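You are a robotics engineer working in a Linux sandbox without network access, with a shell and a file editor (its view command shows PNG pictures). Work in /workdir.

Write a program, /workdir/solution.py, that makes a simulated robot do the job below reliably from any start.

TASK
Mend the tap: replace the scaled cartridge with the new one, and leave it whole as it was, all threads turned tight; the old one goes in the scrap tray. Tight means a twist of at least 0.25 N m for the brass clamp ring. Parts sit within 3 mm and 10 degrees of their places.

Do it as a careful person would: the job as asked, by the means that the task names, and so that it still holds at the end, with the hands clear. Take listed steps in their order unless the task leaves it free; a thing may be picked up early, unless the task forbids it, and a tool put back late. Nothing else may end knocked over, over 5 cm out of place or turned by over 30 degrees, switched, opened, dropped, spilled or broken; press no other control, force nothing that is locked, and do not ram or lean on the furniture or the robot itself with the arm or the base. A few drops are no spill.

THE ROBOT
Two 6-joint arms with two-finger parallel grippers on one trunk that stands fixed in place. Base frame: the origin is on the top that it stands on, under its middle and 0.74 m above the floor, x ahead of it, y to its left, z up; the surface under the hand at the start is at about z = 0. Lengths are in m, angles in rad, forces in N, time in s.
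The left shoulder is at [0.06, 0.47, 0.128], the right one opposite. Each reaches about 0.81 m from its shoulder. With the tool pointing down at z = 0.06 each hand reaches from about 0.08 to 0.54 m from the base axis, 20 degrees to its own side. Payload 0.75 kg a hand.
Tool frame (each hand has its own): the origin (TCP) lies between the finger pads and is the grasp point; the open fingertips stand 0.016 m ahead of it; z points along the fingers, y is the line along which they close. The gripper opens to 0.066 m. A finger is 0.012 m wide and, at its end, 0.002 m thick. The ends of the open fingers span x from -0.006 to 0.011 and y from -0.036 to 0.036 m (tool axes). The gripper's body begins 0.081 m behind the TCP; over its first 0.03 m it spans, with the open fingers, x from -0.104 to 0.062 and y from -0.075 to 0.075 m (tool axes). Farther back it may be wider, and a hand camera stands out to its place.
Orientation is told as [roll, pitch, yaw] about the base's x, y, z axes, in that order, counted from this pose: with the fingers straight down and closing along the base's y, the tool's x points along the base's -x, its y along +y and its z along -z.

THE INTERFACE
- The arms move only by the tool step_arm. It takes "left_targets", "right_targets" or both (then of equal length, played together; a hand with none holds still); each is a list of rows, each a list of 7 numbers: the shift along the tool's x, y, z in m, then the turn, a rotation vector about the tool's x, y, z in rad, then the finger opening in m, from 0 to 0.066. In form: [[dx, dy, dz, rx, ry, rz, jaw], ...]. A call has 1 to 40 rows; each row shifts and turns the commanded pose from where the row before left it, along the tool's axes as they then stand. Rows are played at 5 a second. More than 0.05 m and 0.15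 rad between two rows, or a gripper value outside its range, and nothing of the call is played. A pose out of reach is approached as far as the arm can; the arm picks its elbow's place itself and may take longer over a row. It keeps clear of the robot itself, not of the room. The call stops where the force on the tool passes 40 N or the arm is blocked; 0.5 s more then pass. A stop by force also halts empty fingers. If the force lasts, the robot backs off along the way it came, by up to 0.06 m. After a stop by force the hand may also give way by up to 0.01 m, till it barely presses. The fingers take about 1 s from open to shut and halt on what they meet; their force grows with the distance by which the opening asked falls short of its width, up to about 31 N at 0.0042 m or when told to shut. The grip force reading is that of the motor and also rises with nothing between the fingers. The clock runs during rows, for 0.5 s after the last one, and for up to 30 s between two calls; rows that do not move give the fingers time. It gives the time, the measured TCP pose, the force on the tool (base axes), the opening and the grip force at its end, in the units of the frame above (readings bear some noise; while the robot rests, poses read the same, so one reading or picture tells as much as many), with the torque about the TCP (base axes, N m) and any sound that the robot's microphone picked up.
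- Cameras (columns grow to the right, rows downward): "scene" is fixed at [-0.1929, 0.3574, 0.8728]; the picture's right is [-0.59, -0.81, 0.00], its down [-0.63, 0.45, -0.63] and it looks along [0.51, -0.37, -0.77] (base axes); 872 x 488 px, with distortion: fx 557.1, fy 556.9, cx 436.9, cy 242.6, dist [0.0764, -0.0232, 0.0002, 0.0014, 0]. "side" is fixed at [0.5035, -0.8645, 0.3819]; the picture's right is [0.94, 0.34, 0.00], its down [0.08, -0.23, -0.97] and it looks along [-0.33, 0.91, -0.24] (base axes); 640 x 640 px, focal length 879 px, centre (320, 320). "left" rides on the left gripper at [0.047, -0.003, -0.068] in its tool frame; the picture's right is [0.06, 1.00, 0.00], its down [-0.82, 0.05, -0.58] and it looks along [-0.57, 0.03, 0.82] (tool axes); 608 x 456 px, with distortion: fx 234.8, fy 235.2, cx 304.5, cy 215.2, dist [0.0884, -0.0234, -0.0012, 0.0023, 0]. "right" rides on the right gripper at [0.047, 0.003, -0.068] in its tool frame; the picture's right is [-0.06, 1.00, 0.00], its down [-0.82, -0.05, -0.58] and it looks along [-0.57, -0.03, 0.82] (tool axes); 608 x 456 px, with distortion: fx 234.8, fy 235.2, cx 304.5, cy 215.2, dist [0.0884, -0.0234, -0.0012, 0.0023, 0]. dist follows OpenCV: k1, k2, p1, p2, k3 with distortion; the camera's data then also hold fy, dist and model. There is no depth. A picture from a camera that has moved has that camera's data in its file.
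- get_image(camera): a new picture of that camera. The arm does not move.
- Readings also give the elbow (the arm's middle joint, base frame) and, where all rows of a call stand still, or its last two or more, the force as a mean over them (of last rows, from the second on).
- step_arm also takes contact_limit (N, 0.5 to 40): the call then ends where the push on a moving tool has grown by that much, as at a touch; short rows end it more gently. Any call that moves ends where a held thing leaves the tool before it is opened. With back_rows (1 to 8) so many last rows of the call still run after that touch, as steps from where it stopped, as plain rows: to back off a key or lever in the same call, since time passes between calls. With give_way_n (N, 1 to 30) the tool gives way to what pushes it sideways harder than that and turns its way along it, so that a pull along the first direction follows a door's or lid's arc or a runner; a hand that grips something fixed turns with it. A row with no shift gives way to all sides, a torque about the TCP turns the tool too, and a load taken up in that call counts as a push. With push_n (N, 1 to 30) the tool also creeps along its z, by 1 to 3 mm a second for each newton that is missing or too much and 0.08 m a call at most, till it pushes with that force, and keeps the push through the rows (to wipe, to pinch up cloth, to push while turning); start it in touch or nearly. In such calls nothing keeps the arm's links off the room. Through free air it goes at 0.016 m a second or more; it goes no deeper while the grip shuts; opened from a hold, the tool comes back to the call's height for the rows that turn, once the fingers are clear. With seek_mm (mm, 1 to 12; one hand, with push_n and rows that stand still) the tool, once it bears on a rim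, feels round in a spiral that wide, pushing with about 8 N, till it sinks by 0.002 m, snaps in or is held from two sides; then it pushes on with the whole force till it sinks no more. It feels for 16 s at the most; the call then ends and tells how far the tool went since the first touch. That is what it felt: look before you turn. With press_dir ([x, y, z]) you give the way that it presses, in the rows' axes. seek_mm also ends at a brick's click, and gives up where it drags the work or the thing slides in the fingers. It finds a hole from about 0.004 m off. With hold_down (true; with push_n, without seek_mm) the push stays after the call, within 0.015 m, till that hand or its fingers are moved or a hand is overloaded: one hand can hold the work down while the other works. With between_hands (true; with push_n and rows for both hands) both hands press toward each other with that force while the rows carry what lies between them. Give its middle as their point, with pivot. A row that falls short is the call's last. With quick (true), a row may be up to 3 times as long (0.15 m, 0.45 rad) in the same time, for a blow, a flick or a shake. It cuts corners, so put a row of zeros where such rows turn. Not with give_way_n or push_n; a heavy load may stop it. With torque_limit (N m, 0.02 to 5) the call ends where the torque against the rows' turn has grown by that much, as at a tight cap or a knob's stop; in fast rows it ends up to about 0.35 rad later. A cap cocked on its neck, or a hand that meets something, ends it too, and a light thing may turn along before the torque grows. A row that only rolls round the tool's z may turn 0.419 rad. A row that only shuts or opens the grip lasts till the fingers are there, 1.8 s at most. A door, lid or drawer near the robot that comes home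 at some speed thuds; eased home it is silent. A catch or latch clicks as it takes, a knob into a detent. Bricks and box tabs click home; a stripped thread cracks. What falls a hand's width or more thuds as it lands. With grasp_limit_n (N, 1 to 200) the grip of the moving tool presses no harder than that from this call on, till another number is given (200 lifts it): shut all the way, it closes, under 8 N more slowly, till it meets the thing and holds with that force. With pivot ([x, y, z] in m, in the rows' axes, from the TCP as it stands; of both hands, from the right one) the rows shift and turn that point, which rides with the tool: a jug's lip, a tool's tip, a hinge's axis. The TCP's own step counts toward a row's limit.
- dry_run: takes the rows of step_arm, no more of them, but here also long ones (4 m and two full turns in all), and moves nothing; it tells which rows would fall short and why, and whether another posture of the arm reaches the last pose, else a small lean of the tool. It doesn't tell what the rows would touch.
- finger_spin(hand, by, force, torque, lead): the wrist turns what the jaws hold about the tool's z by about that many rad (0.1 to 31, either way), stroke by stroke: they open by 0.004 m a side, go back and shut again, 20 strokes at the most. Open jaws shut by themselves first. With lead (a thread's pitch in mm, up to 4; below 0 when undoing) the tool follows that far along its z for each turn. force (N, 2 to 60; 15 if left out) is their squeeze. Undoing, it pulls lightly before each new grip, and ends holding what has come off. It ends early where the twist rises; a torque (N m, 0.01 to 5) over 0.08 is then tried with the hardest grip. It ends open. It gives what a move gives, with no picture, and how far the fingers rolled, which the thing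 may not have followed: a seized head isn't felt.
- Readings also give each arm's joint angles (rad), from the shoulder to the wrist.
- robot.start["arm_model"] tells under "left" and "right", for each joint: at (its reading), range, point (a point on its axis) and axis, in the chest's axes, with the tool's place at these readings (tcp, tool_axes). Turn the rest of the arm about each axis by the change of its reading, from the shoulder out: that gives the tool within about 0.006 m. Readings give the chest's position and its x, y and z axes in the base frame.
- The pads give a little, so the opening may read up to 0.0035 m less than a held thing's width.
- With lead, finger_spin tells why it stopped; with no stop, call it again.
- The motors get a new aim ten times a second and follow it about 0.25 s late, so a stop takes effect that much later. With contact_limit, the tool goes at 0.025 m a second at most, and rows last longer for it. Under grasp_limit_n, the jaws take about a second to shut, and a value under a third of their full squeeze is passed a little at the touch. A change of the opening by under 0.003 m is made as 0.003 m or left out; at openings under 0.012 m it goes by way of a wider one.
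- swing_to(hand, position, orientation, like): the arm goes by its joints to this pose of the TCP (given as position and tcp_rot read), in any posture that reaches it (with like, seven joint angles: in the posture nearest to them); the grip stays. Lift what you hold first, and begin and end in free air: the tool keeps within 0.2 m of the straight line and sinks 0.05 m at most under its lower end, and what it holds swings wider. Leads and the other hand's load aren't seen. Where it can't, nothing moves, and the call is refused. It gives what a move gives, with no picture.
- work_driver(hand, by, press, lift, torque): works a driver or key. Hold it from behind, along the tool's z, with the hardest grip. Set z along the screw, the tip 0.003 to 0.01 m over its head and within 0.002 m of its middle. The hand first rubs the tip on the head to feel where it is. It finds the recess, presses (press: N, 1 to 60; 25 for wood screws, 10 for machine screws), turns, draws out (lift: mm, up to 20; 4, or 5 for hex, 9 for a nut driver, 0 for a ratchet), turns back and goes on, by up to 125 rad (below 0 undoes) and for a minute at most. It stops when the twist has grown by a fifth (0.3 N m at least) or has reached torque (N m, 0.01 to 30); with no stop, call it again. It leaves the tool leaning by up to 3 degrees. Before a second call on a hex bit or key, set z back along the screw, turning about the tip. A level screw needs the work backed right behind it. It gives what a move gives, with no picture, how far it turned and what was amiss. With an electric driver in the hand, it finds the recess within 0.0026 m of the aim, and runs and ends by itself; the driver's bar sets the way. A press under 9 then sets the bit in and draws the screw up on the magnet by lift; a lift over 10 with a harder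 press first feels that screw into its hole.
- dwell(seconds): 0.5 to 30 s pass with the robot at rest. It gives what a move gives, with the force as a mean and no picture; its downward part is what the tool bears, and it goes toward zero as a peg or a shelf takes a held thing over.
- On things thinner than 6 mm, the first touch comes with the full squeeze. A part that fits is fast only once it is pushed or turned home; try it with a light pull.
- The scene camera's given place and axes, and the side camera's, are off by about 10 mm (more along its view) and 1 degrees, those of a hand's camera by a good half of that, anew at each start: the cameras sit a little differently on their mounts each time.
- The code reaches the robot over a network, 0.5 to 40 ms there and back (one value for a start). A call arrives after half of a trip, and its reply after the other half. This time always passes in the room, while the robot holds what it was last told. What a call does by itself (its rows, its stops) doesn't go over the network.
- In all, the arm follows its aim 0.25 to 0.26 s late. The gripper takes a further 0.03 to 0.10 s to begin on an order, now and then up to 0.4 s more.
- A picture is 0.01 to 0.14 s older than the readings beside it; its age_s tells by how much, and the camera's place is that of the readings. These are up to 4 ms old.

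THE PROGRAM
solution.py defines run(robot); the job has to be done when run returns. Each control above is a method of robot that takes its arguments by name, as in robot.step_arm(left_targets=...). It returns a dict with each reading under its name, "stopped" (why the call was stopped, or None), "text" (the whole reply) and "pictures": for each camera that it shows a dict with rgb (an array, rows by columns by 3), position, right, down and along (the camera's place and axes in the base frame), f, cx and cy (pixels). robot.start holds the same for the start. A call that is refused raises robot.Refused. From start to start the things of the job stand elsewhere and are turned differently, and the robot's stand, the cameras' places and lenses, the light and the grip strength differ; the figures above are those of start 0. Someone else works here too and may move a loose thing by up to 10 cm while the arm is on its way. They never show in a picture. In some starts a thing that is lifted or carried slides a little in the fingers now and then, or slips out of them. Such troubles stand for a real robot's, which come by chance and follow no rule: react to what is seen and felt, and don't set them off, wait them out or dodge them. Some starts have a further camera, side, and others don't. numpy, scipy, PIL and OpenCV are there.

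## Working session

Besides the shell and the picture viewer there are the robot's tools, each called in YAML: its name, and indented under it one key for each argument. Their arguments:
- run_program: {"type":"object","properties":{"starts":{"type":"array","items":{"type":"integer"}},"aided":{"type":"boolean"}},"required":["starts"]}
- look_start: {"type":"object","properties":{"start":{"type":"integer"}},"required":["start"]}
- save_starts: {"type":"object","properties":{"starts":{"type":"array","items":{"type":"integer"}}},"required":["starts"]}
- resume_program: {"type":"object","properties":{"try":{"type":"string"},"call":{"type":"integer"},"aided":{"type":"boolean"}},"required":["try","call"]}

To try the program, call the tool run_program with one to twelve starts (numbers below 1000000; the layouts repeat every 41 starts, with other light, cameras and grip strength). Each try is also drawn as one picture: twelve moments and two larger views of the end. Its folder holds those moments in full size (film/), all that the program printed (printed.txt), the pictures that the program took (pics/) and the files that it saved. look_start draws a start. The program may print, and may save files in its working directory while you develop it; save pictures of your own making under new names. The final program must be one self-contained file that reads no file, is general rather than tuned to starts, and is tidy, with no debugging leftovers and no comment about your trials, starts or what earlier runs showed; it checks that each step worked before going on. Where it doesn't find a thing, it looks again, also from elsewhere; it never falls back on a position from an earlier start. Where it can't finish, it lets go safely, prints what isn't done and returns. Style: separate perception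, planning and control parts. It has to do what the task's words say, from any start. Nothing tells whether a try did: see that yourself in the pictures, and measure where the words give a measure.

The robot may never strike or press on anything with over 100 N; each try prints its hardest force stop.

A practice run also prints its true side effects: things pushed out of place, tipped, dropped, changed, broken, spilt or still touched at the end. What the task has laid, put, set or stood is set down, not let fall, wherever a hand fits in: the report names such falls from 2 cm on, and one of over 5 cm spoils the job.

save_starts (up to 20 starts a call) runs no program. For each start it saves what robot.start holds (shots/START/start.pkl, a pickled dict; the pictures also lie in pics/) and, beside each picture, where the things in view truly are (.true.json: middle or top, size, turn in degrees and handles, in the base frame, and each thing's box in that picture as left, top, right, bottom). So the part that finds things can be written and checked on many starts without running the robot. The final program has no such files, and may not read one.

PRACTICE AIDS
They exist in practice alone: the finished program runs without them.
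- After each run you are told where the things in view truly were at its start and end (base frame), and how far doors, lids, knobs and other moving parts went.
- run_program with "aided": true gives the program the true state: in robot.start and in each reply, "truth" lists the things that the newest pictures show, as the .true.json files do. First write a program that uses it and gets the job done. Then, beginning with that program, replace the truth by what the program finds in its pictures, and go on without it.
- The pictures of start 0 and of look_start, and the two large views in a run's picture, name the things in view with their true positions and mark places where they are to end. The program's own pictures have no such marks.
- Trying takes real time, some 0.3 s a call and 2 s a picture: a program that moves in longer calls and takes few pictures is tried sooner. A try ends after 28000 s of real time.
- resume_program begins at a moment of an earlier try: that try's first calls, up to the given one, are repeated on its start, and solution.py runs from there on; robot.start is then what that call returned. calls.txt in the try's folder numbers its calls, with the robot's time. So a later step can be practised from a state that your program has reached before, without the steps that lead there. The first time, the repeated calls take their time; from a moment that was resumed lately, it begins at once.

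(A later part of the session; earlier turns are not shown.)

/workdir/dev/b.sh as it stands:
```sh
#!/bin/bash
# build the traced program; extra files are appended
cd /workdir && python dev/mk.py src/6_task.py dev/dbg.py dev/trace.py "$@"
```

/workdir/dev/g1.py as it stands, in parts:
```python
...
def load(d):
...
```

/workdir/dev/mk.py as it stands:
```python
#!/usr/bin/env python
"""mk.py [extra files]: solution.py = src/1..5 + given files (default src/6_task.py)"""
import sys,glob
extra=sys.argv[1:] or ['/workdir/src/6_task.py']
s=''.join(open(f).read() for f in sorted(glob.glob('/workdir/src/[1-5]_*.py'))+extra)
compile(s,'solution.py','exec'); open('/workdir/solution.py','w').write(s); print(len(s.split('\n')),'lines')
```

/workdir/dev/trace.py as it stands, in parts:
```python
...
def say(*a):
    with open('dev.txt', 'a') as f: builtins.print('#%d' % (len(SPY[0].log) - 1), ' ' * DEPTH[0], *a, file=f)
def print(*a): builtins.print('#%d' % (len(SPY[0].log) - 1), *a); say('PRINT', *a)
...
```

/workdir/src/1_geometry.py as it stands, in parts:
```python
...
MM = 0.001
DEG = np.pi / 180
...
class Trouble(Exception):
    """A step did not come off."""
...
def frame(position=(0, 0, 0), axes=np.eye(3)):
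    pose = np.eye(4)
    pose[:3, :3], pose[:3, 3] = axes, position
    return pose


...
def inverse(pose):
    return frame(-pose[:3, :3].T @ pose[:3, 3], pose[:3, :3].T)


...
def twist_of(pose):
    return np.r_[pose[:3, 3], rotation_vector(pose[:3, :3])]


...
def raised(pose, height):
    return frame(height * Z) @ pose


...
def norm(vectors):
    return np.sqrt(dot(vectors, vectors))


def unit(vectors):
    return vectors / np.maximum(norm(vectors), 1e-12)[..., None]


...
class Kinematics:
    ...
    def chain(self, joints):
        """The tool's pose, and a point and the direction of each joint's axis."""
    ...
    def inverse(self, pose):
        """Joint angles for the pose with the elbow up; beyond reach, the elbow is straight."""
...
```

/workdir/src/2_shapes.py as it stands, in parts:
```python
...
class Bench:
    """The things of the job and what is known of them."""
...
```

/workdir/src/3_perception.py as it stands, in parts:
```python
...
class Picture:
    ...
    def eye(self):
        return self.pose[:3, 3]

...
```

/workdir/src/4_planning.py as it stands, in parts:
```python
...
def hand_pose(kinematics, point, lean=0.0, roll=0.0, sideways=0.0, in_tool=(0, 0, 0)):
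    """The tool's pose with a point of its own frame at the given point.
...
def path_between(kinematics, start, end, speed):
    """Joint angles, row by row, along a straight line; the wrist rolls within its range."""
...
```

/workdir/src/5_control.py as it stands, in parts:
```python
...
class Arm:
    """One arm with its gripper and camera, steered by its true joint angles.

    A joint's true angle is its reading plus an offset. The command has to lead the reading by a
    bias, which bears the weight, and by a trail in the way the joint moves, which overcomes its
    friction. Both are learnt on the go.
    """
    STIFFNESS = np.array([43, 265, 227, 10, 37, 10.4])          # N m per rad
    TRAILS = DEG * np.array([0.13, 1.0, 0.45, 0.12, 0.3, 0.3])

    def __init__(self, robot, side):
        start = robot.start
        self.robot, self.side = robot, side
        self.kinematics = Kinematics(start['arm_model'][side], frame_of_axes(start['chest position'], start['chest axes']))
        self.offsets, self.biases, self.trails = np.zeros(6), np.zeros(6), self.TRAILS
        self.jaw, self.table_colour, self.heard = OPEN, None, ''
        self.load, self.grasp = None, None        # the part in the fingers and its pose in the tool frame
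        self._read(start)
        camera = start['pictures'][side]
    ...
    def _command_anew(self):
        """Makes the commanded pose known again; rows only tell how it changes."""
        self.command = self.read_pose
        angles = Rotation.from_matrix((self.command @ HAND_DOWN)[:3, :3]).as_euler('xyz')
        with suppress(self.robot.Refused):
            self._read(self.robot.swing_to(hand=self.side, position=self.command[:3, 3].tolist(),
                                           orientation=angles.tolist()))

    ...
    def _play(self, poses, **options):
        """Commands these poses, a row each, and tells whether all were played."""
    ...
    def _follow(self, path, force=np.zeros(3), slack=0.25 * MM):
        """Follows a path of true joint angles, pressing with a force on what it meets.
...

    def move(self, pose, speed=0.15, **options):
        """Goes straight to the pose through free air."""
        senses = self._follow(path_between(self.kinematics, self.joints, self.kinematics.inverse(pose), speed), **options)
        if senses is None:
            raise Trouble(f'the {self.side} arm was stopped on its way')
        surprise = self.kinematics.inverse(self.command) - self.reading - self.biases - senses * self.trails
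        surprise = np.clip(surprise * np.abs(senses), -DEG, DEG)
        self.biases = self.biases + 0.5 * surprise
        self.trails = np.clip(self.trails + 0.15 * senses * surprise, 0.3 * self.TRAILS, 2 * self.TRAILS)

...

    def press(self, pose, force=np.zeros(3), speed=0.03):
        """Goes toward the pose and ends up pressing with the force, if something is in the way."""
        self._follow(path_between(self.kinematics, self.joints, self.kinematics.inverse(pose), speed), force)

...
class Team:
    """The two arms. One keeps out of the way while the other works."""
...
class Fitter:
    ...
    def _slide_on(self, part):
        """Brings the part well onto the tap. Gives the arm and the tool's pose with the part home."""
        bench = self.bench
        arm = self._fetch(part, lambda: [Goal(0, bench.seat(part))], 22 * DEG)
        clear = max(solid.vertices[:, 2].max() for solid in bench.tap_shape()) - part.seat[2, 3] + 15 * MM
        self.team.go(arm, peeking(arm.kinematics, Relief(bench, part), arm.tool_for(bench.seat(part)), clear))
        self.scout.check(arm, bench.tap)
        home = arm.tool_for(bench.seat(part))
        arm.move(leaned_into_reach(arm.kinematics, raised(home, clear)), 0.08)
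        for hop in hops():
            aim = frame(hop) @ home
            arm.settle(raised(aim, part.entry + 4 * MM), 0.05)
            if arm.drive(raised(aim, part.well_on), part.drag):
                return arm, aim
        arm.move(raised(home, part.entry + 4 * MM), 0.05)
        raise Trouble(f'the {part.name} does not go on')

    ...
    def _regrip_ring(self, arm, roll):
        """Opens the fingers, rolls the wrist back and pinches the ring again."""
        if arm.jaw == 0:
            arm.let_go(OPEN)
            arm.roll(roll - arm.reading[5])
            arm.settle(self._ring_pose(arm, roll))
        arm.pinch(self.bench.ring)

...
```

View /workdir/pics/g2.png

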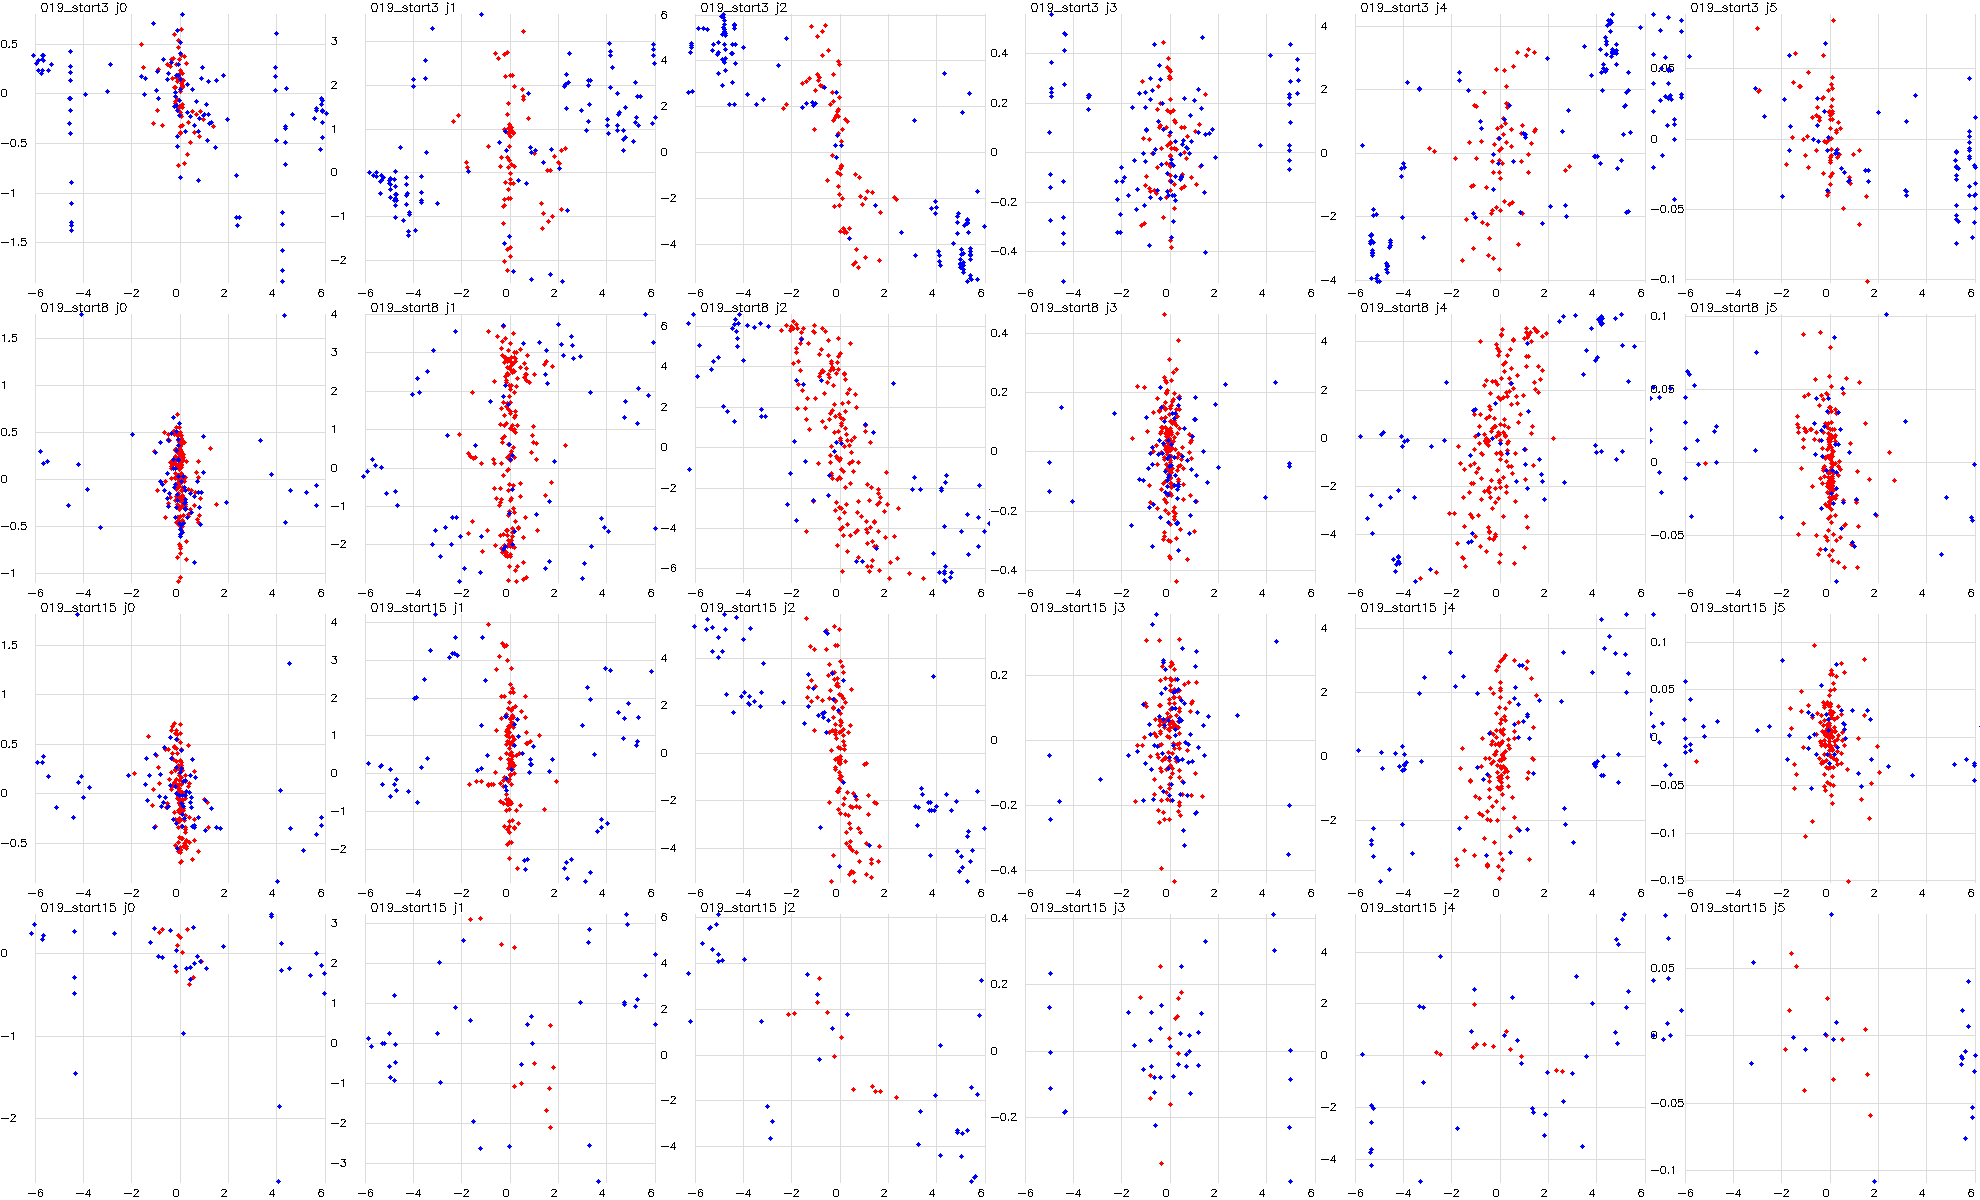

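```bash
cd /workdir && cat > dev/g4.py <<'EOF'
import sys
__name__='x'; exec(open('dev/g1.py').read()); exec(open('dev/plot.py').read())
d,side=sys.argv[1].split(':')
out=[o for o in load(d) if o['side']==side]
a,b=map(int,sys.argv[2].split('-'))
for p,o in zip(out,out[1:]):
    if a<=o['i']<=b:
        pose,P,A=o['K'].chain(o['read']); out_=unit((pose[:3,3]-P[1])*[1,1,0]); tan=np.cross(Z,out_); B=np.array([out_,tan,Z])
        print(o['i'],'%2d'%o['rows'],'dcmd mm',B@(o['cpos']-p['cpos'])*1000,'dread mm',B@(o['pos']-p['pos'])*1000,'dlead',np.degrees(o['cmd']-o['read']-p['cmd']+p['read'])[[0,1,2,4]],'F',B@o['F'],'M',B@o['M'], o['w'])
EOF
python dev/g4.py 019_start8:right 73-88;python dev/g4.py 019_start8:right 186-203; python dev/g4.py 019_start8:right 458-470;  python dev/g4.py 019_start15:right 118-142
```

```text
74  3 dcmd mm [  1.17  -0.68 -41.07] dread mm [ -0.83  -0.79 -41.2 ] dlead [-0.07 -0.02 -0.03 -0.16] F [29.28  0.94  5.7 ] M [-0.03  0.33  0.01] 0.0599
75  2 dcmd mm [0.42 1.51 3.03] dread mm [0.09 0.05 1.1 ] dlead [ 0.17 -0.01 -0.34  0.16] F [20.71 -1.31  2.3 ] M [-0.03  0.16 -0.01] 0.0599
76  2 dcmd mm [0.36 0.4  0.99] dread mm [-0.2  0.8  1.2] dlead [-0.04  0.15 -0.22  0.04] F [22.23  0.27  2.6 ] M [-0.02  0.25  0.04] 0.0599
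77  2 dcmd mm [  2.19  -1.3  -14.99] dread mm [ 0.14 -0.26  0.3 ] dlead [-0.12  1.66 -0.02 -0.19] F [-15.66  -1.51  -5.4 ] M [ 0.13  0.29 -0.02] 0.0599
78  2 dcmd mm [-0.1  -0.27 -0.02] dread mm [0.18 0.09 0.1 ] dlead [-0.05  0.03 -0.04  0.12] F [-16.13  -0.85  -4.3 ] M [0.12 0.19 0.01] 0.0599
79  2 dcmd mm [ 0.24  0.1  -0.06] dread mm [0.09 0.05 0.5 ] dlead [ 0.05  0.08 -0.03 -0.01] F [-16.99  -0.52  -4.7 ] M [0.11 0.2  0.01] 0.0599
81  2 dcmd mm [-0.08 -2.36  0.13] dread mm [ 0.56 -1.86  0.3 ] dlead [-0.1   0.06 -0.08  0.26] F [-20.15  -0.82  -7.3 ] M [-0.1  -0.33  0.03] 0.0599
82  2 dcmd mm [-0.07  3.1  -0.23] dread mm [0.21 0.45 0.3 ] dlead [ 0.27  0.08 -0.04  0.13] F [-20.4   -1.62  -7.2 ] M [-0.09 -0.22  0.01] 0.0599
83  2 dcmd mm [-0.21 -0.35 -0.47] dread mm [-0.17  1.16  3.3 ] dlead [-0.12  0.07  0.6  -0.48] F [-24.72  -0.72  -7.4 ] M [-0.12 -0.41 -0.02] 0.0599
84  2 dcmd mm [-0.45 -2.08 -4.35] dread mm [ 0.06 -1.79 -3.2 ] dlead [-0.04 -0.02  0.25 -0.06] F [7.13 0.92 5.9 ] M [0.11 0.39 0.01] 0.0599
85  2 dcmd mm [0.22 1.67 0.69] dread mm [-0.21  1.02 -0.4 ] dlead [ 0.01  0.12 -0.42  0.24] F [ 1.97 -0.07  2.  ] M [-0.11  0.19  0.  ] 0.0599
86  2 dcmd mm [-0.8  -0.45  7.96] dread mm [0. 0. 0.] dlead [ 0.   -0.99  0.25 -0.17] F [-4.22 -0.81 -3.5 ] M [ 0.13 -0.27  0.04] 0.0599
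87  2 dcmd mm [0. 0. 0.] dread mm [ 0.27 -0.08 -1.  ] dlead [-0.01 -0.01 -0.18  0.23] F [ 4.35 -1.74 -0.5 ] M [0.25 0.1  0.01] 0.0396
88  2 dcmd mm [ 1.03 -0.06 -4.55] dread mm [-0.04 -0.14  0.  ] dlead [ 0.02  1.05 -1.    0.72] F [-2.4  -0.39 -0.5 ] M [-0.07 -0.06  0.02] 0.0396
186 28 dcmd mm [7.66 0.11 2.17] dread mm [ 6.38 -0.62  2.9 ] dlead [ 0.01  0.15 -0.13 -0.27] F [-25.91  -1.16  -8.6 ] M [-0.08 -0.34  0.04] 0.0655
187  2 dcmd mm [3.44 0.55 0.9 ] dread mm [3.78 0.58 0.4 ] dlead [ 0.01 -0.03 -0.03  0.11] F [7.02 0.29 6.6 ] M [-0.15  0.36 -0.03] 0.0655
189  4 dcmd mm [ -2.5    0.97 -50.23] dread mm [ -1.79  -0.06 -44.  ] dlead [ 0.21  0.18  0.87 -0.38] F [ 3.63 -0.18  5.6 ] M [-0.03  0.38 -0.06] 0.0655
190  2 dcmd mm [4.71 1.09 5.56] dread mm [ 3.67  1.42 -0.4 ] dlead [-0.07 -0.53 -0.18 -0.13] F [-23.17  -0.26  -5.7 ] M [-0.1  -0.35  0.03] 0.0655
191  2 dcmd mm [-4.42 -1.05 16.69] dread mm [-4.17  0.13 -1.4 ] dlead [-0.13 -1.72 -0.4   0.35] F [16.23  0.26 -0.7 ] M [ 0.06  0.06 -0.01] 0.0655
192  2 dcmd mm [  2.37  -1.38 -15.77] dread mm [-0.02 -0.81  0.1 ] dlead [-0.06  2.34 -1.15  0.56] F [-7.09  0.48 -0.2 ] M [-0.05  0.18 -0.05] 0.0655
193  2 dcmd mm [1.47 0.95 1.17] dread mm [ 2.11 -0.33  4.  ] dlead [ 0.15  0.09  0.39 -0.21] F [-23.96   0.51  -6.5 ] M [-0.05 -0.4   0.02] 0.0655
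194  2 dcmd mm [-0.74  1.39 -3.6 ] dread mm [ 0.   0.  -0.1] dlead [ 0.14  0.14  0.42 -0.19] F [ 0.76 -1.41  4.4 ] M [-0.04  0.41  0.02] 0.0655
196  2 dcmd mm [-1.23 -1.45  7.65] dread mm [-0.1   0.18 -0.2 ] dlead [-0.17 -1.25  0.74 -0.42] F [-2.66  0.71 -0.6 ] M [-0.11 -0.05 -0.01] 0.0655
197  2 dcmd mm [-0.31  0.17 -1.01] dread mm [0. 0. 0.] dlead [ 0.02 -0.03  0.24 -0.14] F [6.07 0.34 2.2 ] M [-0.12  0.33 -0.01] 0.0655
198  2 dcmd mm [-0.31 -0.   -1.27] dread mm [-0.33  0.39 -3.7 ] dlead [-0.01  0.01 -0.48  0.48] F [7.9  0.53 2.6 ] M [-0.13  0.3   0.  ] 0.0655
199  2 dcmd mm [ 1.34 -0.68  6.16] dread mm [ 0.59 -0.25  4.8 ] dlead [ 0.01  0.02 -0.27  0.01] F [-16.83   0.19  -6.  ] M [ 0.11 -0.39  0.04] 0.0655
200  2 dcmd mm [ -1.68   0.6  -17.14] dread mm [-1.19 -0.53 -5.8 ] dlead [ 0.01  0.98  0.39 -0.18] F [ 4.25 -0.08  6.  ] M [-0.05  0.39 -0.01] 0.0655
201  2 dcmd mm [ 1.89 -0.48 27.13] dread mm [ 1.25 -0.    2.6 ] dlead [-0.03 -2.34 -0.47  0.11] F [-2.54  0.9  -7.5 ] M [-0.05 -0.36 -0.02] 0.0655
202  2 dcmd mm [ -0.66  -0.03 -12.78] dread mm [ 0.1  -0.18 -0.4 ] dlead [0.03 1.15 0.3  0.06] F [15.04 -0.01  4.4 ] M [ 0.1   0.36 -0.03] 0.0655
203  2 dcmd mm [0. 0. 0.] dread mm [-0.03  0.89 -0.7 ] dlead [-0.1   0.01 -0.14  0.13] F [4.2  1.48 0.  ] M [ 0.13  0.29 -0.01] 0.05
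458  2 dcmd mm [0. 0. 0.] dread mm [ 0.17 -0.93  0.  ] dlead [ 0.01 -0.05  0.08 -0.04] F [-2.21 -0.75  0.5 ] M [ 0.41 -0.13  0.03] 0.05
459  1 dcmd mm [0. 0. 0.] dread mm [0. 0. 0.] dlead [ 0.02  0.09 -0.16  0.16] F [22.66 -0.42  9.6 ] M [0.04 0.45 0.25] 0.05
460  1 dcmd mm [0. 0. 0.] dread mm [0. 0. 0.] dlead [-0.02 -0.05  0.08 -0.08] F [19.6  -1.29  4.2 ] M [-0.    0.49  0.29] 0.05
461  1 dcmd mm [0. 0. 0.] dread mm [-0.05  0.09  0.  ] dlead [ 0.01 -0.01  0.01 -0.02] F [21.64 -0.64  7.  ] M [-0.04  0.25  0.23] 0.0496
462  1 dcmd mm [0. 0. 0.] dread mm [-0.54  0.16 -0.1 ] dlead [-0.02  0.06 -0.13 -0.03] F [14.72 -0.08  4.8 ] M [-0.01 -0.12  0.25] 0.0496
463  1 dcmd mm [0. 0. 0.] dread mm [-0.36  0.03 -0.2 ] dlead [ 0.01  0.05 -0.13  0.03] F [2.44 0.53 0.  ] M [-0.12 -0.3   0.27] 0.0492
464  1 dcmd mm [0. 0. 0.] dread mm [-0.14  0.04  0.  ] dlead [ 0.01 -0.04  0.07 -0.11] F [16.18 -0.66  3.4 ] M [-0.07  0.1   0.17] 0.0488
465  1 dcmd mm [0. 0. 0.] dread mm [-0.27  0.08 -0.1 ] dlead [-0.04  0.11 -0.22  0.14] F [24.51  0.34  7.5 ] M [-0.06  0.45  0.21] 0.0488
466  1 dcmd mm [0. 0. 0.] dread mm [0.09 0.05 0.  ] dlead [ 0.03  0.08 -0.13  0.16] F [ 3.65 -0.86  0.9 ] M [-0.01  0.18  0.31] 0.0488
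467  1 dcmd mm [0. 0. 0.] dread mm [ 0.05 -0.09  0.  ] dlead [-0.    0.03 -0.05  0.07] F [15.23 -0.38  3.  ] M [0.03 0.3  0.39] 0.0488
468  1 dcmd mm [0. 0. 0.] dread mm [0.  0.  0.1] dlead [-0.   -0.05  0.12 -0.12] F [ 1.73 -0.88 -0.1 ] M [-0.03  0.02  0.49] 0.0485
469  2 dcmd mm [-1.33 -0.64 -0.83] dread mm [ 0.   0.  -0.1] dlead [ 0.   -0.26  0.6  -0.22] F [21.87 -0.87  5.6 ] M [0.29 0.43 0.01] 0.0485
470  2 dcmd mm [0. 0. 0.] dread mm [-0.45 -0.02 -0.5 ] dlead [ 0.01  0.07 -0.21  0.09] F [15.51  0.57  3.7 ] M [0.13 0.18 0.  ] 0.0655
119  4 dcmd mm [  3.52   0.59 -56.96] dread mm [  0.62  -0.52 -41.  ] dlead [ 0.19  2.18 -0.19  0.22] F [3.78 0.74 6.1 ] M [-0.1   0.36  0.02] 0.0601
120  2 dcmd mm [1.73 1.4  2.86] dread mm [ 0.37  0.45 -0.6 ] dlead [ 0.09  0.03 -0.71  0.46] F [-10.77  -0.82  -2.1 ] M [-0.09 -0.12  0.01] 0.0601
121  2 dcmd mm [-0.05  0.23 -0.19] dread mm [0.06 0.13 0.  ] dlead [ 0.03  0.06 -0.06  0.12] F [-9.62 -1.04 -1.9 ] M [-0.1  -0.08  0.01] 0.0601
122  2 dcmd mm [-0.09  0.24 -0.19] dread mm [-0.28  1.07 -0.8 ] dlead [-0.16 -0.08 -0.   -0.07] F [-16.84   0.43  -5.5 ] M [-0.02 -0.39  0.03] 0.0601
124  2 dcmd mm [-2.11 -3.31 13.93] dread mm [-0.11 -2.6   0.2 ] dlead [ 0.01 -2.07  0.49 -0.39] F [ 4.68  1.18 -5.3 ] M [-0.06 -0.35  0.05] 0.0601
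125  2 dcmd mm [-0.71  1.24 -0.98] dread mm [-0.33  0.31  1.4 ] dlead [ 0.21  0.19  0.17 -0.05] F [18.96 -0.31  2.7 ] M [ 0.09  0.35 -0.08] 0.0601
126  2 dcmd mm [  3.73   0.36 -11.73] dread mm [0.32 0.01 0.1 ] dlead [-0.11  2.   -0.74  0.26] F [-14.39  -1.11  -4.3 ] M [ 0.1  -0.21  0.02] 0.0601
127  2 dcmd mm [-1.4  -0.81 -2.67] dread mm [-0.08  0.5  -2.  ] dlead [-0.15 -0.15  0.35 -0.06] F [-12.61   0.73  -3.4 ] M [-0.1  -0.4   0.02] 0.0601
128  2 dcmd mm [ 0.28  0.49 18.05] dread mm [1.18 0.85 1.5 ] dlead [-0.03 -2.03 -0.11 -0.03] F [-2.27  0.99 -7.2 ] M [-0.12 -0.4   0.04] 0.0601
129  2 dcmd mm [-3.41 -0.73 -3.73] dread mm [-2.43 -0.35 -0.4 ] dlead [-0.04  0.21  0.29  0.01] F [19.89  1.47  2.8 ] M [ 0.04  0.42 -0.02] 0.0601
130  2 dcmd mm [ 1.29  0.94 -6.08] dread mm [-0.02 -0.54  0.1 ] dlead [ 0.13  0.94 -0.23  0.08] F [-1.32 -1.33 -2.6 ] M [ 0.05 -0.12  0.01] 0.0601
131  2 dcmd mm [0. 0. 0.] dread mm [ 0.93  0.66 -0.4 ] dlead [-0.03 -0.02 -0.05  0.33] F [-3.18  0.55 -2.2 ] M [-0.03 -0.37 -0.05] 0.0396
132  2 dcmd mm [ 0.44  0.09 12.77] dread mm [-0.19 -0.07  5.4 ] dlead [ 0.01 -1.12  0.28 -0.81] F [ 7.74 -0.81 -2.2 ] M [-0.13  0.25  0.01] 0.0396
133  2 dcmd mm [-0.22 -0.06  5.43] dread mm [0.09 0.35 2.1 ] dlead [-0.02 -0.11 -0.48  0.56] F [-0.67  0.39 -9.2 ] M [-0.08 -0.43  0.01] 0.0396
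134  2 dcmd mm [-0.09  0.35  2.1 ] dread mm [-0.03 -0.22  2.1 ] dlead [ 0.05  0.01 -0.02  0.01] F [-1.58 -0.04 -9.6 ] M [-0.14 -0.4   0.01] 0.0396
135  2 dcmd mm [-0.08 -0.22  2.1 ] dread mm [ 0.03 -0.09  2.4 ] dlead [-0.02  0.    0.05 -0.05] F [-1.24  0.19 -9.4 ] M [-0.15 -0.42  0.01] 0.0396
136  2 dcmd mm [-0.1 -0.1  2.4] dread mm [-0.03  0.09  2.2 ] dlead [-0.02  0.01 -0.05  0.04] F [-0.38  0.18 -8.6 ] M [-0.09 -0.42  0.04] 0.0396
137  2 dcmd mm [-0.09  0.09  2.2 ] dread mm [-0.35  0.09  1.4 ] dlead [ 0.02 -0.05 -0.08 -0.03] F [ 0.61 -0.52 -8.9 ] M [-0.06 -0.45  0.  ] 0.0396
138  2 dcmd mm [-0.05 -0.46  1.44] dread mm [ 0.38 -0.18  1.6 ] dlead [-0.    0.08 -0.08  0.21] F [ -0.78   0.68 -10.1 ] M [-0.1  -0.43  0.  ] 0.0396
139  2 dcmd mm [-0.01 -0.08  0.33] dread mm [0.06 0.13 0.7 ] dlead [-0.03 -0.01  0.08 -0.07] F [ 0.55  0.84 -8.7 ] M [-0.13 -0.39 -0.04] 0.0396
140  2 dcmd mm [1.46 0.21 4.74] dread mm [ 0.87 -0.64  3.3 ] dlead [ 0.   -0.17 -0.01 -0.27] F [ 0.63  0.02 -8.4 ] M [ 0.05 -0.03 -0.01] 0.0396
141  2 dcmd mm [-1.22 -0.31  6.48] dread mm [-0.65 -0.56  7.7 ] dlead [ 0.07  0.36 -0.32  0.51] F [-0.71  0.49 -9.  ] M [ 0.08 -0.41  0.  ] 0.0396
142 22 dcmd mm [-149.53   42.46   -8.02] dread mm [-146.37   42.19    4.5 ] dlead [ 0.33  0.33  0.98 -0.06] F [14.15 -0.74  0.5 ] M [ 0.01 -0.38  0.06] 0.0396
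```

```bash
cd /workdir && python - <<'EOF'
import re
s=open('src/5_control.py').read()
old=s[s.index("    def move(self, pose, speed=0.15, **options):"):s.index("    def press(self, pose")]
new='''    def _glide(self, path):
        """Follows a path through free air and learns from where it ends."""
        senses = self._follow(path)
        if senses is None:
            raise Trouble(f'the {self.side} arm was stopped on its way')
        surprise = self.kinematics.inverse(self.command) - self.reading - self.biases - senses * self.trails
        surprise = np.clip(surprise * np.abs(senses), -DEG, DEG)
        self.biases = self.biases + 0.5 * surprise
        self.trails = np.clip(self.trails + 0.1 * senses * surprise, 0.5 * self.TRAILS, 1.6 * self.TRAILS)

    def move(self, pose, speed=0.15):
        """Goes straight to the pose."""
        self._glide(path_between(self.kinematics, self.joints, self.kinematics.inverse(pose), speed))

    def settle(self, pose, within=0.8 * MM, tries=4):
        """Comes down onto the pose till it is there.

        Each joint takes a run-up from the same side each time, so that its friction repeats.
        """
        goal = self.kinematics.inverse(pose)
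        for _ in range(tries):
            miss = twist_of(inverse(pose) @ self.pose) * [1, 1, 0.5, 0.06, 0.06, 0.04]
            if norm(miss[:3]) < within and norm(miss[3:]) < within:
                return
            self._glide(path_between(self.kinematics, self.joints, goal + self.RUN_UP, 0.08)
                        + [goal + share * self.RUN_UP for share in (1, 0.4, 0)])

'''
s=s.replace(old,new)
s=s.replace("""0.12, 0.3, 0.3])
""","""0.12, 0.3, 0.3])
    RUN_UP = DEG * np.array([-0.25, -0.7, -0.6, -0.3, 1.3, -0.5])
""",1)
s=s.replace("""        self.command = self.read_pose
        angles""","""        self.command, self.biases = self.read_pose, self.biases * [0, 1, 0, 0, 0, 0]
        angles""")
s=s.replace("arm.settle(raised(aim, part.entry + 4 * MM), 0.05)","arm.settle(raised(aim, part.entry + 4 * MM))")
s=s.replace("arm.roll(roll - arm.reading[5])","arm.roll(roll + arm.reading[5])")
open('src/5_control.py','w').write(s)
EOF
cat > dev/h1.py <<'EOF'


def _run(robot):
    bench = Bench(); team = Team(robot, bench); arm = team.arms[1]; K = arm.kinematics
    def lead(): return np.degrees(K.inverse(arm.command) - arm.reading).round(2)
    arm.move(hand_pose(K, np.array([0.25, -0.05, 0.22])))
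    for axis, size in ((1, 0.3), (1, -0.3), (0, 0.3), (1, 1.0), (1, -1.0)):
        arm._command_anew(); arm.move(hand_pose(K, np.array([0.25, -0.05, 0.22]))); p0 = arm.pose; L = []
        for k in range(12):
            arm._play([arm.command @ frame(np.eye(3)[axis] * size * MM)]); L.append((inverse(p0) @ arm.pose)[axis, 3] * 1000)
        say('tiny', axis, size, np.round(L, 1), lead())
    arm._command_anew()
    for point in ([0.25, -0.05, 0.22], [0.32, 0.0, 0.19], [0.2, -0.25, 0.15]):
        for roll in (-2.5, 1.0):
            goal = hand_pose(K, np.array(point), roll=roll); arm.move(raised(goal, 0.01))
            B = hand_pose(K, np.array(point))
            for k in range(7):
                arm.settle(goal, within=0, tries=1)
                say('settle', point, roll, ((arm.pose - goal)[:3, 3] @ B[:3, :3] * 1000).round(1), np.degrees(twist_of(inverse(goal) @ arm.pose)[3:]).round(2), 'lead', lead(), 'trail', np.degrees(arm.trails).round(2))
EOF
dev/b.sh dev/h1.py
```

```text
1845 lines
```

run_program:
  starts: [8]
  aided: true

```text
start 8: the program ran to its end; ended at 77 s after 85 calls; force stops 1, the hardest at 40 N; side effects: none; picture: runs/020_start8/film.png
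truly, at the start (base frame, m): spare basin tap middle [0.306, -0.019, 0.055], turned -38.0 degrees; new cartridge middle [0.349, 0.225, 0.042], turned -112.0 degrees; chrome dome middle [0.318, -0.003, 0.117], turned -38.0 degrees; chrome lever middle [0.294, -0.034, 0.15], turned -38.0 degrees; scrap top [0.301, -0.346, 0.004], turned -58.0 degrees; tap leaflet middle [0.559, -0.036, 0.133], turned -86.0 degrees; scrap tray middle [0.301, -0.346, 0.018], turned -58.0 degrees; cartridge board middle [0.337, 0.284, 0.004], turned -108.0 degrees; blue shorts middle [0.539, -0.399, 0.033], its own corners (two of the hem, then the upper outer ends) [[0.493, -0.389, 0.001], [0.502, -0.519, 0.001], [0.607, -0.517, 0.006], [0.632, -0.369, 0.002]], the middle of its top edge [0.559, -0.475, 0.001], 18% lying open
truly, at the end (base frame, m): spare basin tap middle [0.306, -0.019, 0.055], turned -38.0 degrees; new cartridge middle [0.349, 0.225, 0.042], turned -112.0 degrees; chrome dome middle [0.318, -0.003, 0.117], turned -38.0 degrees; chrome lever middle [0.294, -0.034, 0.15], turned -38.0 degrees; scrap top [0.301, -0.346, 0.004], turned -58.0 degrees; tap leaflet middle [0.559, -0.036, 0.133], turned -86.0 degrees; scrap tray middle [0.301, -0.346, 0.018], turned -58.0 degrees; cartridge board middle [0.337, 0.284, 0.004], turned -108.0 degrees
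"solution.py", line 1840, in _run
    goal = hand_pose(K, np.array(point), roll=roll); arm.move(raised(goal, 0.01))
                                                     ~~~~~~~~^^^^^^^^^^^^^^^^^^^^
  File "solution.py", line 1233, in move
    self._glide(path_between(self.kinematics, self.joints, self.kinematics.inverse(pose), speed))
    ~~~~~~~~~~~^^^^^^^^^^^^^^^^^^^^^^^^^^^^^^^^^^^^^^^^^^^^^^^^^^^^^^^^^^^^^^^^^^^^^^^^^^^^^^^^^^
  File "solution.py", line 1225, in _glide
    raise Trouble(f'the {self.side} arm was stopped on its way')
<run_path>.Trouble: the right arm was stopped on its way
```

```bash
cd /workdir && cat $(ls -d runs/* | tail -1)/dev.txt
```

```text
#17  tiny 1 0.3 [-0.  -0.   0.1  0.2  0.2  0.3  0.3  0.3  0.4  0.6  0.6  0.7] [ 1.74 -2.24 -0.95  0.7  -0.19 -2.33]
#18  REFUSED swing_to it found no way there; nothing moved
#31  tiny 1 -0.3 [0.5 0.7 0.6 0.7 1.  1.1 1.  1.  1.  1.2 1.2 1.2] [ 0.31 -1.89 -0.73  0.43 -0.08 -2.21]
#32  REFUSED swing_to it found no way there; nothing moved
#44  STOP step_arm stopped in row 1 (right hand): the force on the tool passed its limit at 40 N (the reading []
#46  tiny 0 0.3 [-0.1 -0.1 -0.2 -0.1 -0.1 -0.4 -0.4 -0.4 -0.4 -0.3 -0.8 -0.6] [-0.   -0.34 -0.13 -0.    0.07 -0.  ]
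#47  REFUSED swing_to it found no way there; nothing moved
#60  tiny 1 1.0 [0.1 0.1 0.4 0.9 1.3 1.5 2.  2.1 2.9 3.2 3.6 3.8] [ 1.5  -1.06 -0.54  0.28 -0.15 -1.51]
#74  tiny 1 -1.0 [ -0.2  -0.4  -1.1  -1.4  -1.6  -3.2  -4.2  -5.   -6.3  -8.3  -9.9 -10.1] [-0.13 -2.01 -0.37  0.15  0.02 -0.2 ]
#75  REFUSED swing_to it found no way there; nothing moved
#77  settle [0.25, -0.05, 0.22] -2.5 [  3.9  -0.3 -10.9] [-0.8   1.21 -0.02] lead [ 0.22  1.94  0.17  0.07 -0.11  0.38] trail [0.18 1.23 0.45 0.14 0.2  0.46]
#78  settle [0.25, -0.05, 0.22] -2.5 [ 2.8 -0.7 -9.1] [-0.52  0.92  0.09] lead [ 0.34  2.    0.26 -0.03 -0.27  0.39] trail [0.19 1.33 0.43 0.13 0.2  0.46]
#79  settle [0.25, -0.05, 0.22] -2.5 [ 0.1  1.3 -1.5] [-0.29  0.35  0.03] lead [0.09 1.69 0.11 0.05 0.08 0.16] trail [0.17 1.36 0.41 0.13 0.17 0.44]
#80  settle [0.25, -0.05, 0.22] -2.5 [0.5 0.2 2.8] [ 0.34 -0.57  0.03] lead [ 0.1   1.17  0.27  0.11 -0.4   0.16] trail [0.17 1.32 0.42 0.14 0.2  0.43]
#81  settle [0.25, -0.05, 0.22] -2.5 [-1.3 -0.2 -3.2] [-0.57  0.58  0.03] lead [0.09 1.55 0.49 0.21 0.05 0.13] trail [0.16 1.34 0.44 0.15 0.17 0.43]
#82  settle [0.25, -0.05, 0.22] -2.5 [-0.   0.2  0.3] [-0.12  0.01  0.09] lead [0.03 1.48 0.3  0.25 0.06 0.  ] trail [0.16 1.35 0.43 0.16 0.16 0.41]
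#83  settle [0.25, -0.05, 0.22] -2.5 [ 2.3 -0.3 -1.7] [ 0.17  0.29 -0.03] lead [ 0.21  2.03 -0.2  -0.09  0.1   0.22] trail [0.17 1.4  0.38 0.13 0.15 0.42]
#84  STOP step_arm stopped in row 29 (right hand): the arm was blocked (hand on the other arm); the commanded []
#85  REFUSED swing_to it found no way there; nothing moved
#85  Traceback (most recent call last):
  File "solution.py", line 1822, in run
    try: _run(spy)
         ~~~~^^^^^
  File "solution.py", line 1840, in _run
    goal = hand_pose(K, np.array(point), roll=roll); arm.move(raised(goal, 0.01))
                                                     ~~~~~~~~^^^^^^^^^^^^^^^^^^^^
  File "solution.py", line 1233, in move
    self._glide(path_between(self.kinematics, self.joints, self.kinematics.inverse(pose), speed))
    ~~~~~~~~~~~^^^^^^^^^^^^^^^^^^^^^^^^^^^^^^^^^^^^^^^^^^^^^^^^^^^^^^^^^^^^^^^^^^^^^^^^^^^^^^^^^^
  File "solution.py", line 1225, in _glide
    raise Trouble(f'the {self.side} arm was stopped on its way')
<run_path>.Trouble: the right arm was stopped on its way
```

```bash
cd /workdir && python - <<'EOF'
import pickle
L=pickle.load(open('/workdir/runs/020_start8/log.pkl','rb'))
print(L[0][2]['left_position'], L[0][2]['right_position']); print(L[84][2]['stopped']); print(L[44][2]['stopped'])
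EOF
sed -i 's/    arm.move(hand_pose(K, np.array(\[0.25, -0.05, 0.22\])))$/    team.rest(team.arms[0]); arm.move(hand_pose(K, np.array([0.25, -0.05, 0.22])))/' dev/h1.py; grep -n "team.rest" dev/h1.py; dev/b.sh dev/h1.py
```

```text
[0.2715, 0.103, 0.289] [0.3192, -0.154, 0.2892]
stopped in row 29 (right hand): the arm was blocked (hand on the other arm); the commanded pose is now the measured one
stopped in row 1 (right hand): the force on the tool passed its limit at 40 N (the readings are from after the stop) (hand on the other arm); the commanded pose is now the measured one
6:    team.rest(team.arms[0]); arm.move(hand_pose(K, np.array([0.25, -0.05, 0.22])))
1845 lines
```

run_program:
  starts: [8]
  aided: true

```text
start 8: the program ran to its end; ended at 168 s after 124 calls; force stops 0; side effects: none; picture: runs/021_start8/film.png
truly, at the start (base frame, m): spare basin tap middle [0.306, -0.019, 0.055], turned -38.0 degrees; new cartridge middle [0.349, 0.225, 0.042], turned -112.0 degrees; chrome dome middle [0.318, -0.003, 0.117], turned -38.0 degrees; chrome lever middle [0.294, -0.034, 0.15], turned -38.0 degrees; scrap top [0.301, -0.346, 0.004], turned -58.0 degrees; tap leaflet middle [0.559, -0.036, 0.133], turned -86.0 degrees; scrap tray middle [0.301, -0.346, 0.018], turned -58.0 degrees; cartridge board middle [0.337, 0.284, 0.004], turned -108.0 degrees; blue shorts middle [0.539, -0.399, 0.033], its own corners (two of the hem, then the upper outer ends) [[0.493, -0.389, 0.001], [0.502, -0.519, 0.001], [0.607, -0.517, 0.006], [0.632, -0.369, 0.002]], the middle of its top edge [0.559, -0.475, 0.001], 18% lying open
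truly, at the end (base frame, m): spare basin tap middle [0.306, -0.019, 0.055], turned -38.0 degrees; new cartridge middle [0.349, 0.225, 0.042], turned -112.0 degrees; chrome dome middle [0.318, -0.003, 0.117], turned -38.0 degrees; chrome lever middle [0.294, -0.034, 0.15], turned -38.0 degrees; scrap top [0.301, -0.346, 0.004], turned -58.0 degrees; scrap tray middle [0.301, -0.346, 0.018], turned -58.0 degrees; cartridge board middle [0.337, 0.284, 0.004], turned -108.0 degrees; blue shorts middle [0.539, -0.399, 0.033], its own corners (two of the hem, then the upper outer ends) [[0.493, -0.389, 0.001], [0.502, -0.519, 0.001], [0.607, -0.517, 0.006], [0.632, -0.369, 0.002]], the middle of its top edge [0.559, -0.475, 0.001], 18% lying open; iron middle [0.14, 0.77, 0.215], turned 70.0 degrees; tap leaflet middle [0.559, -0.036, 0.133], turned -86.0 degrees
truly, parts that move: iron heat dial turns from 0 (shut) to 270 (open) degrees: 0 at the start, 0 to 0 on the way, 0 at the end
```

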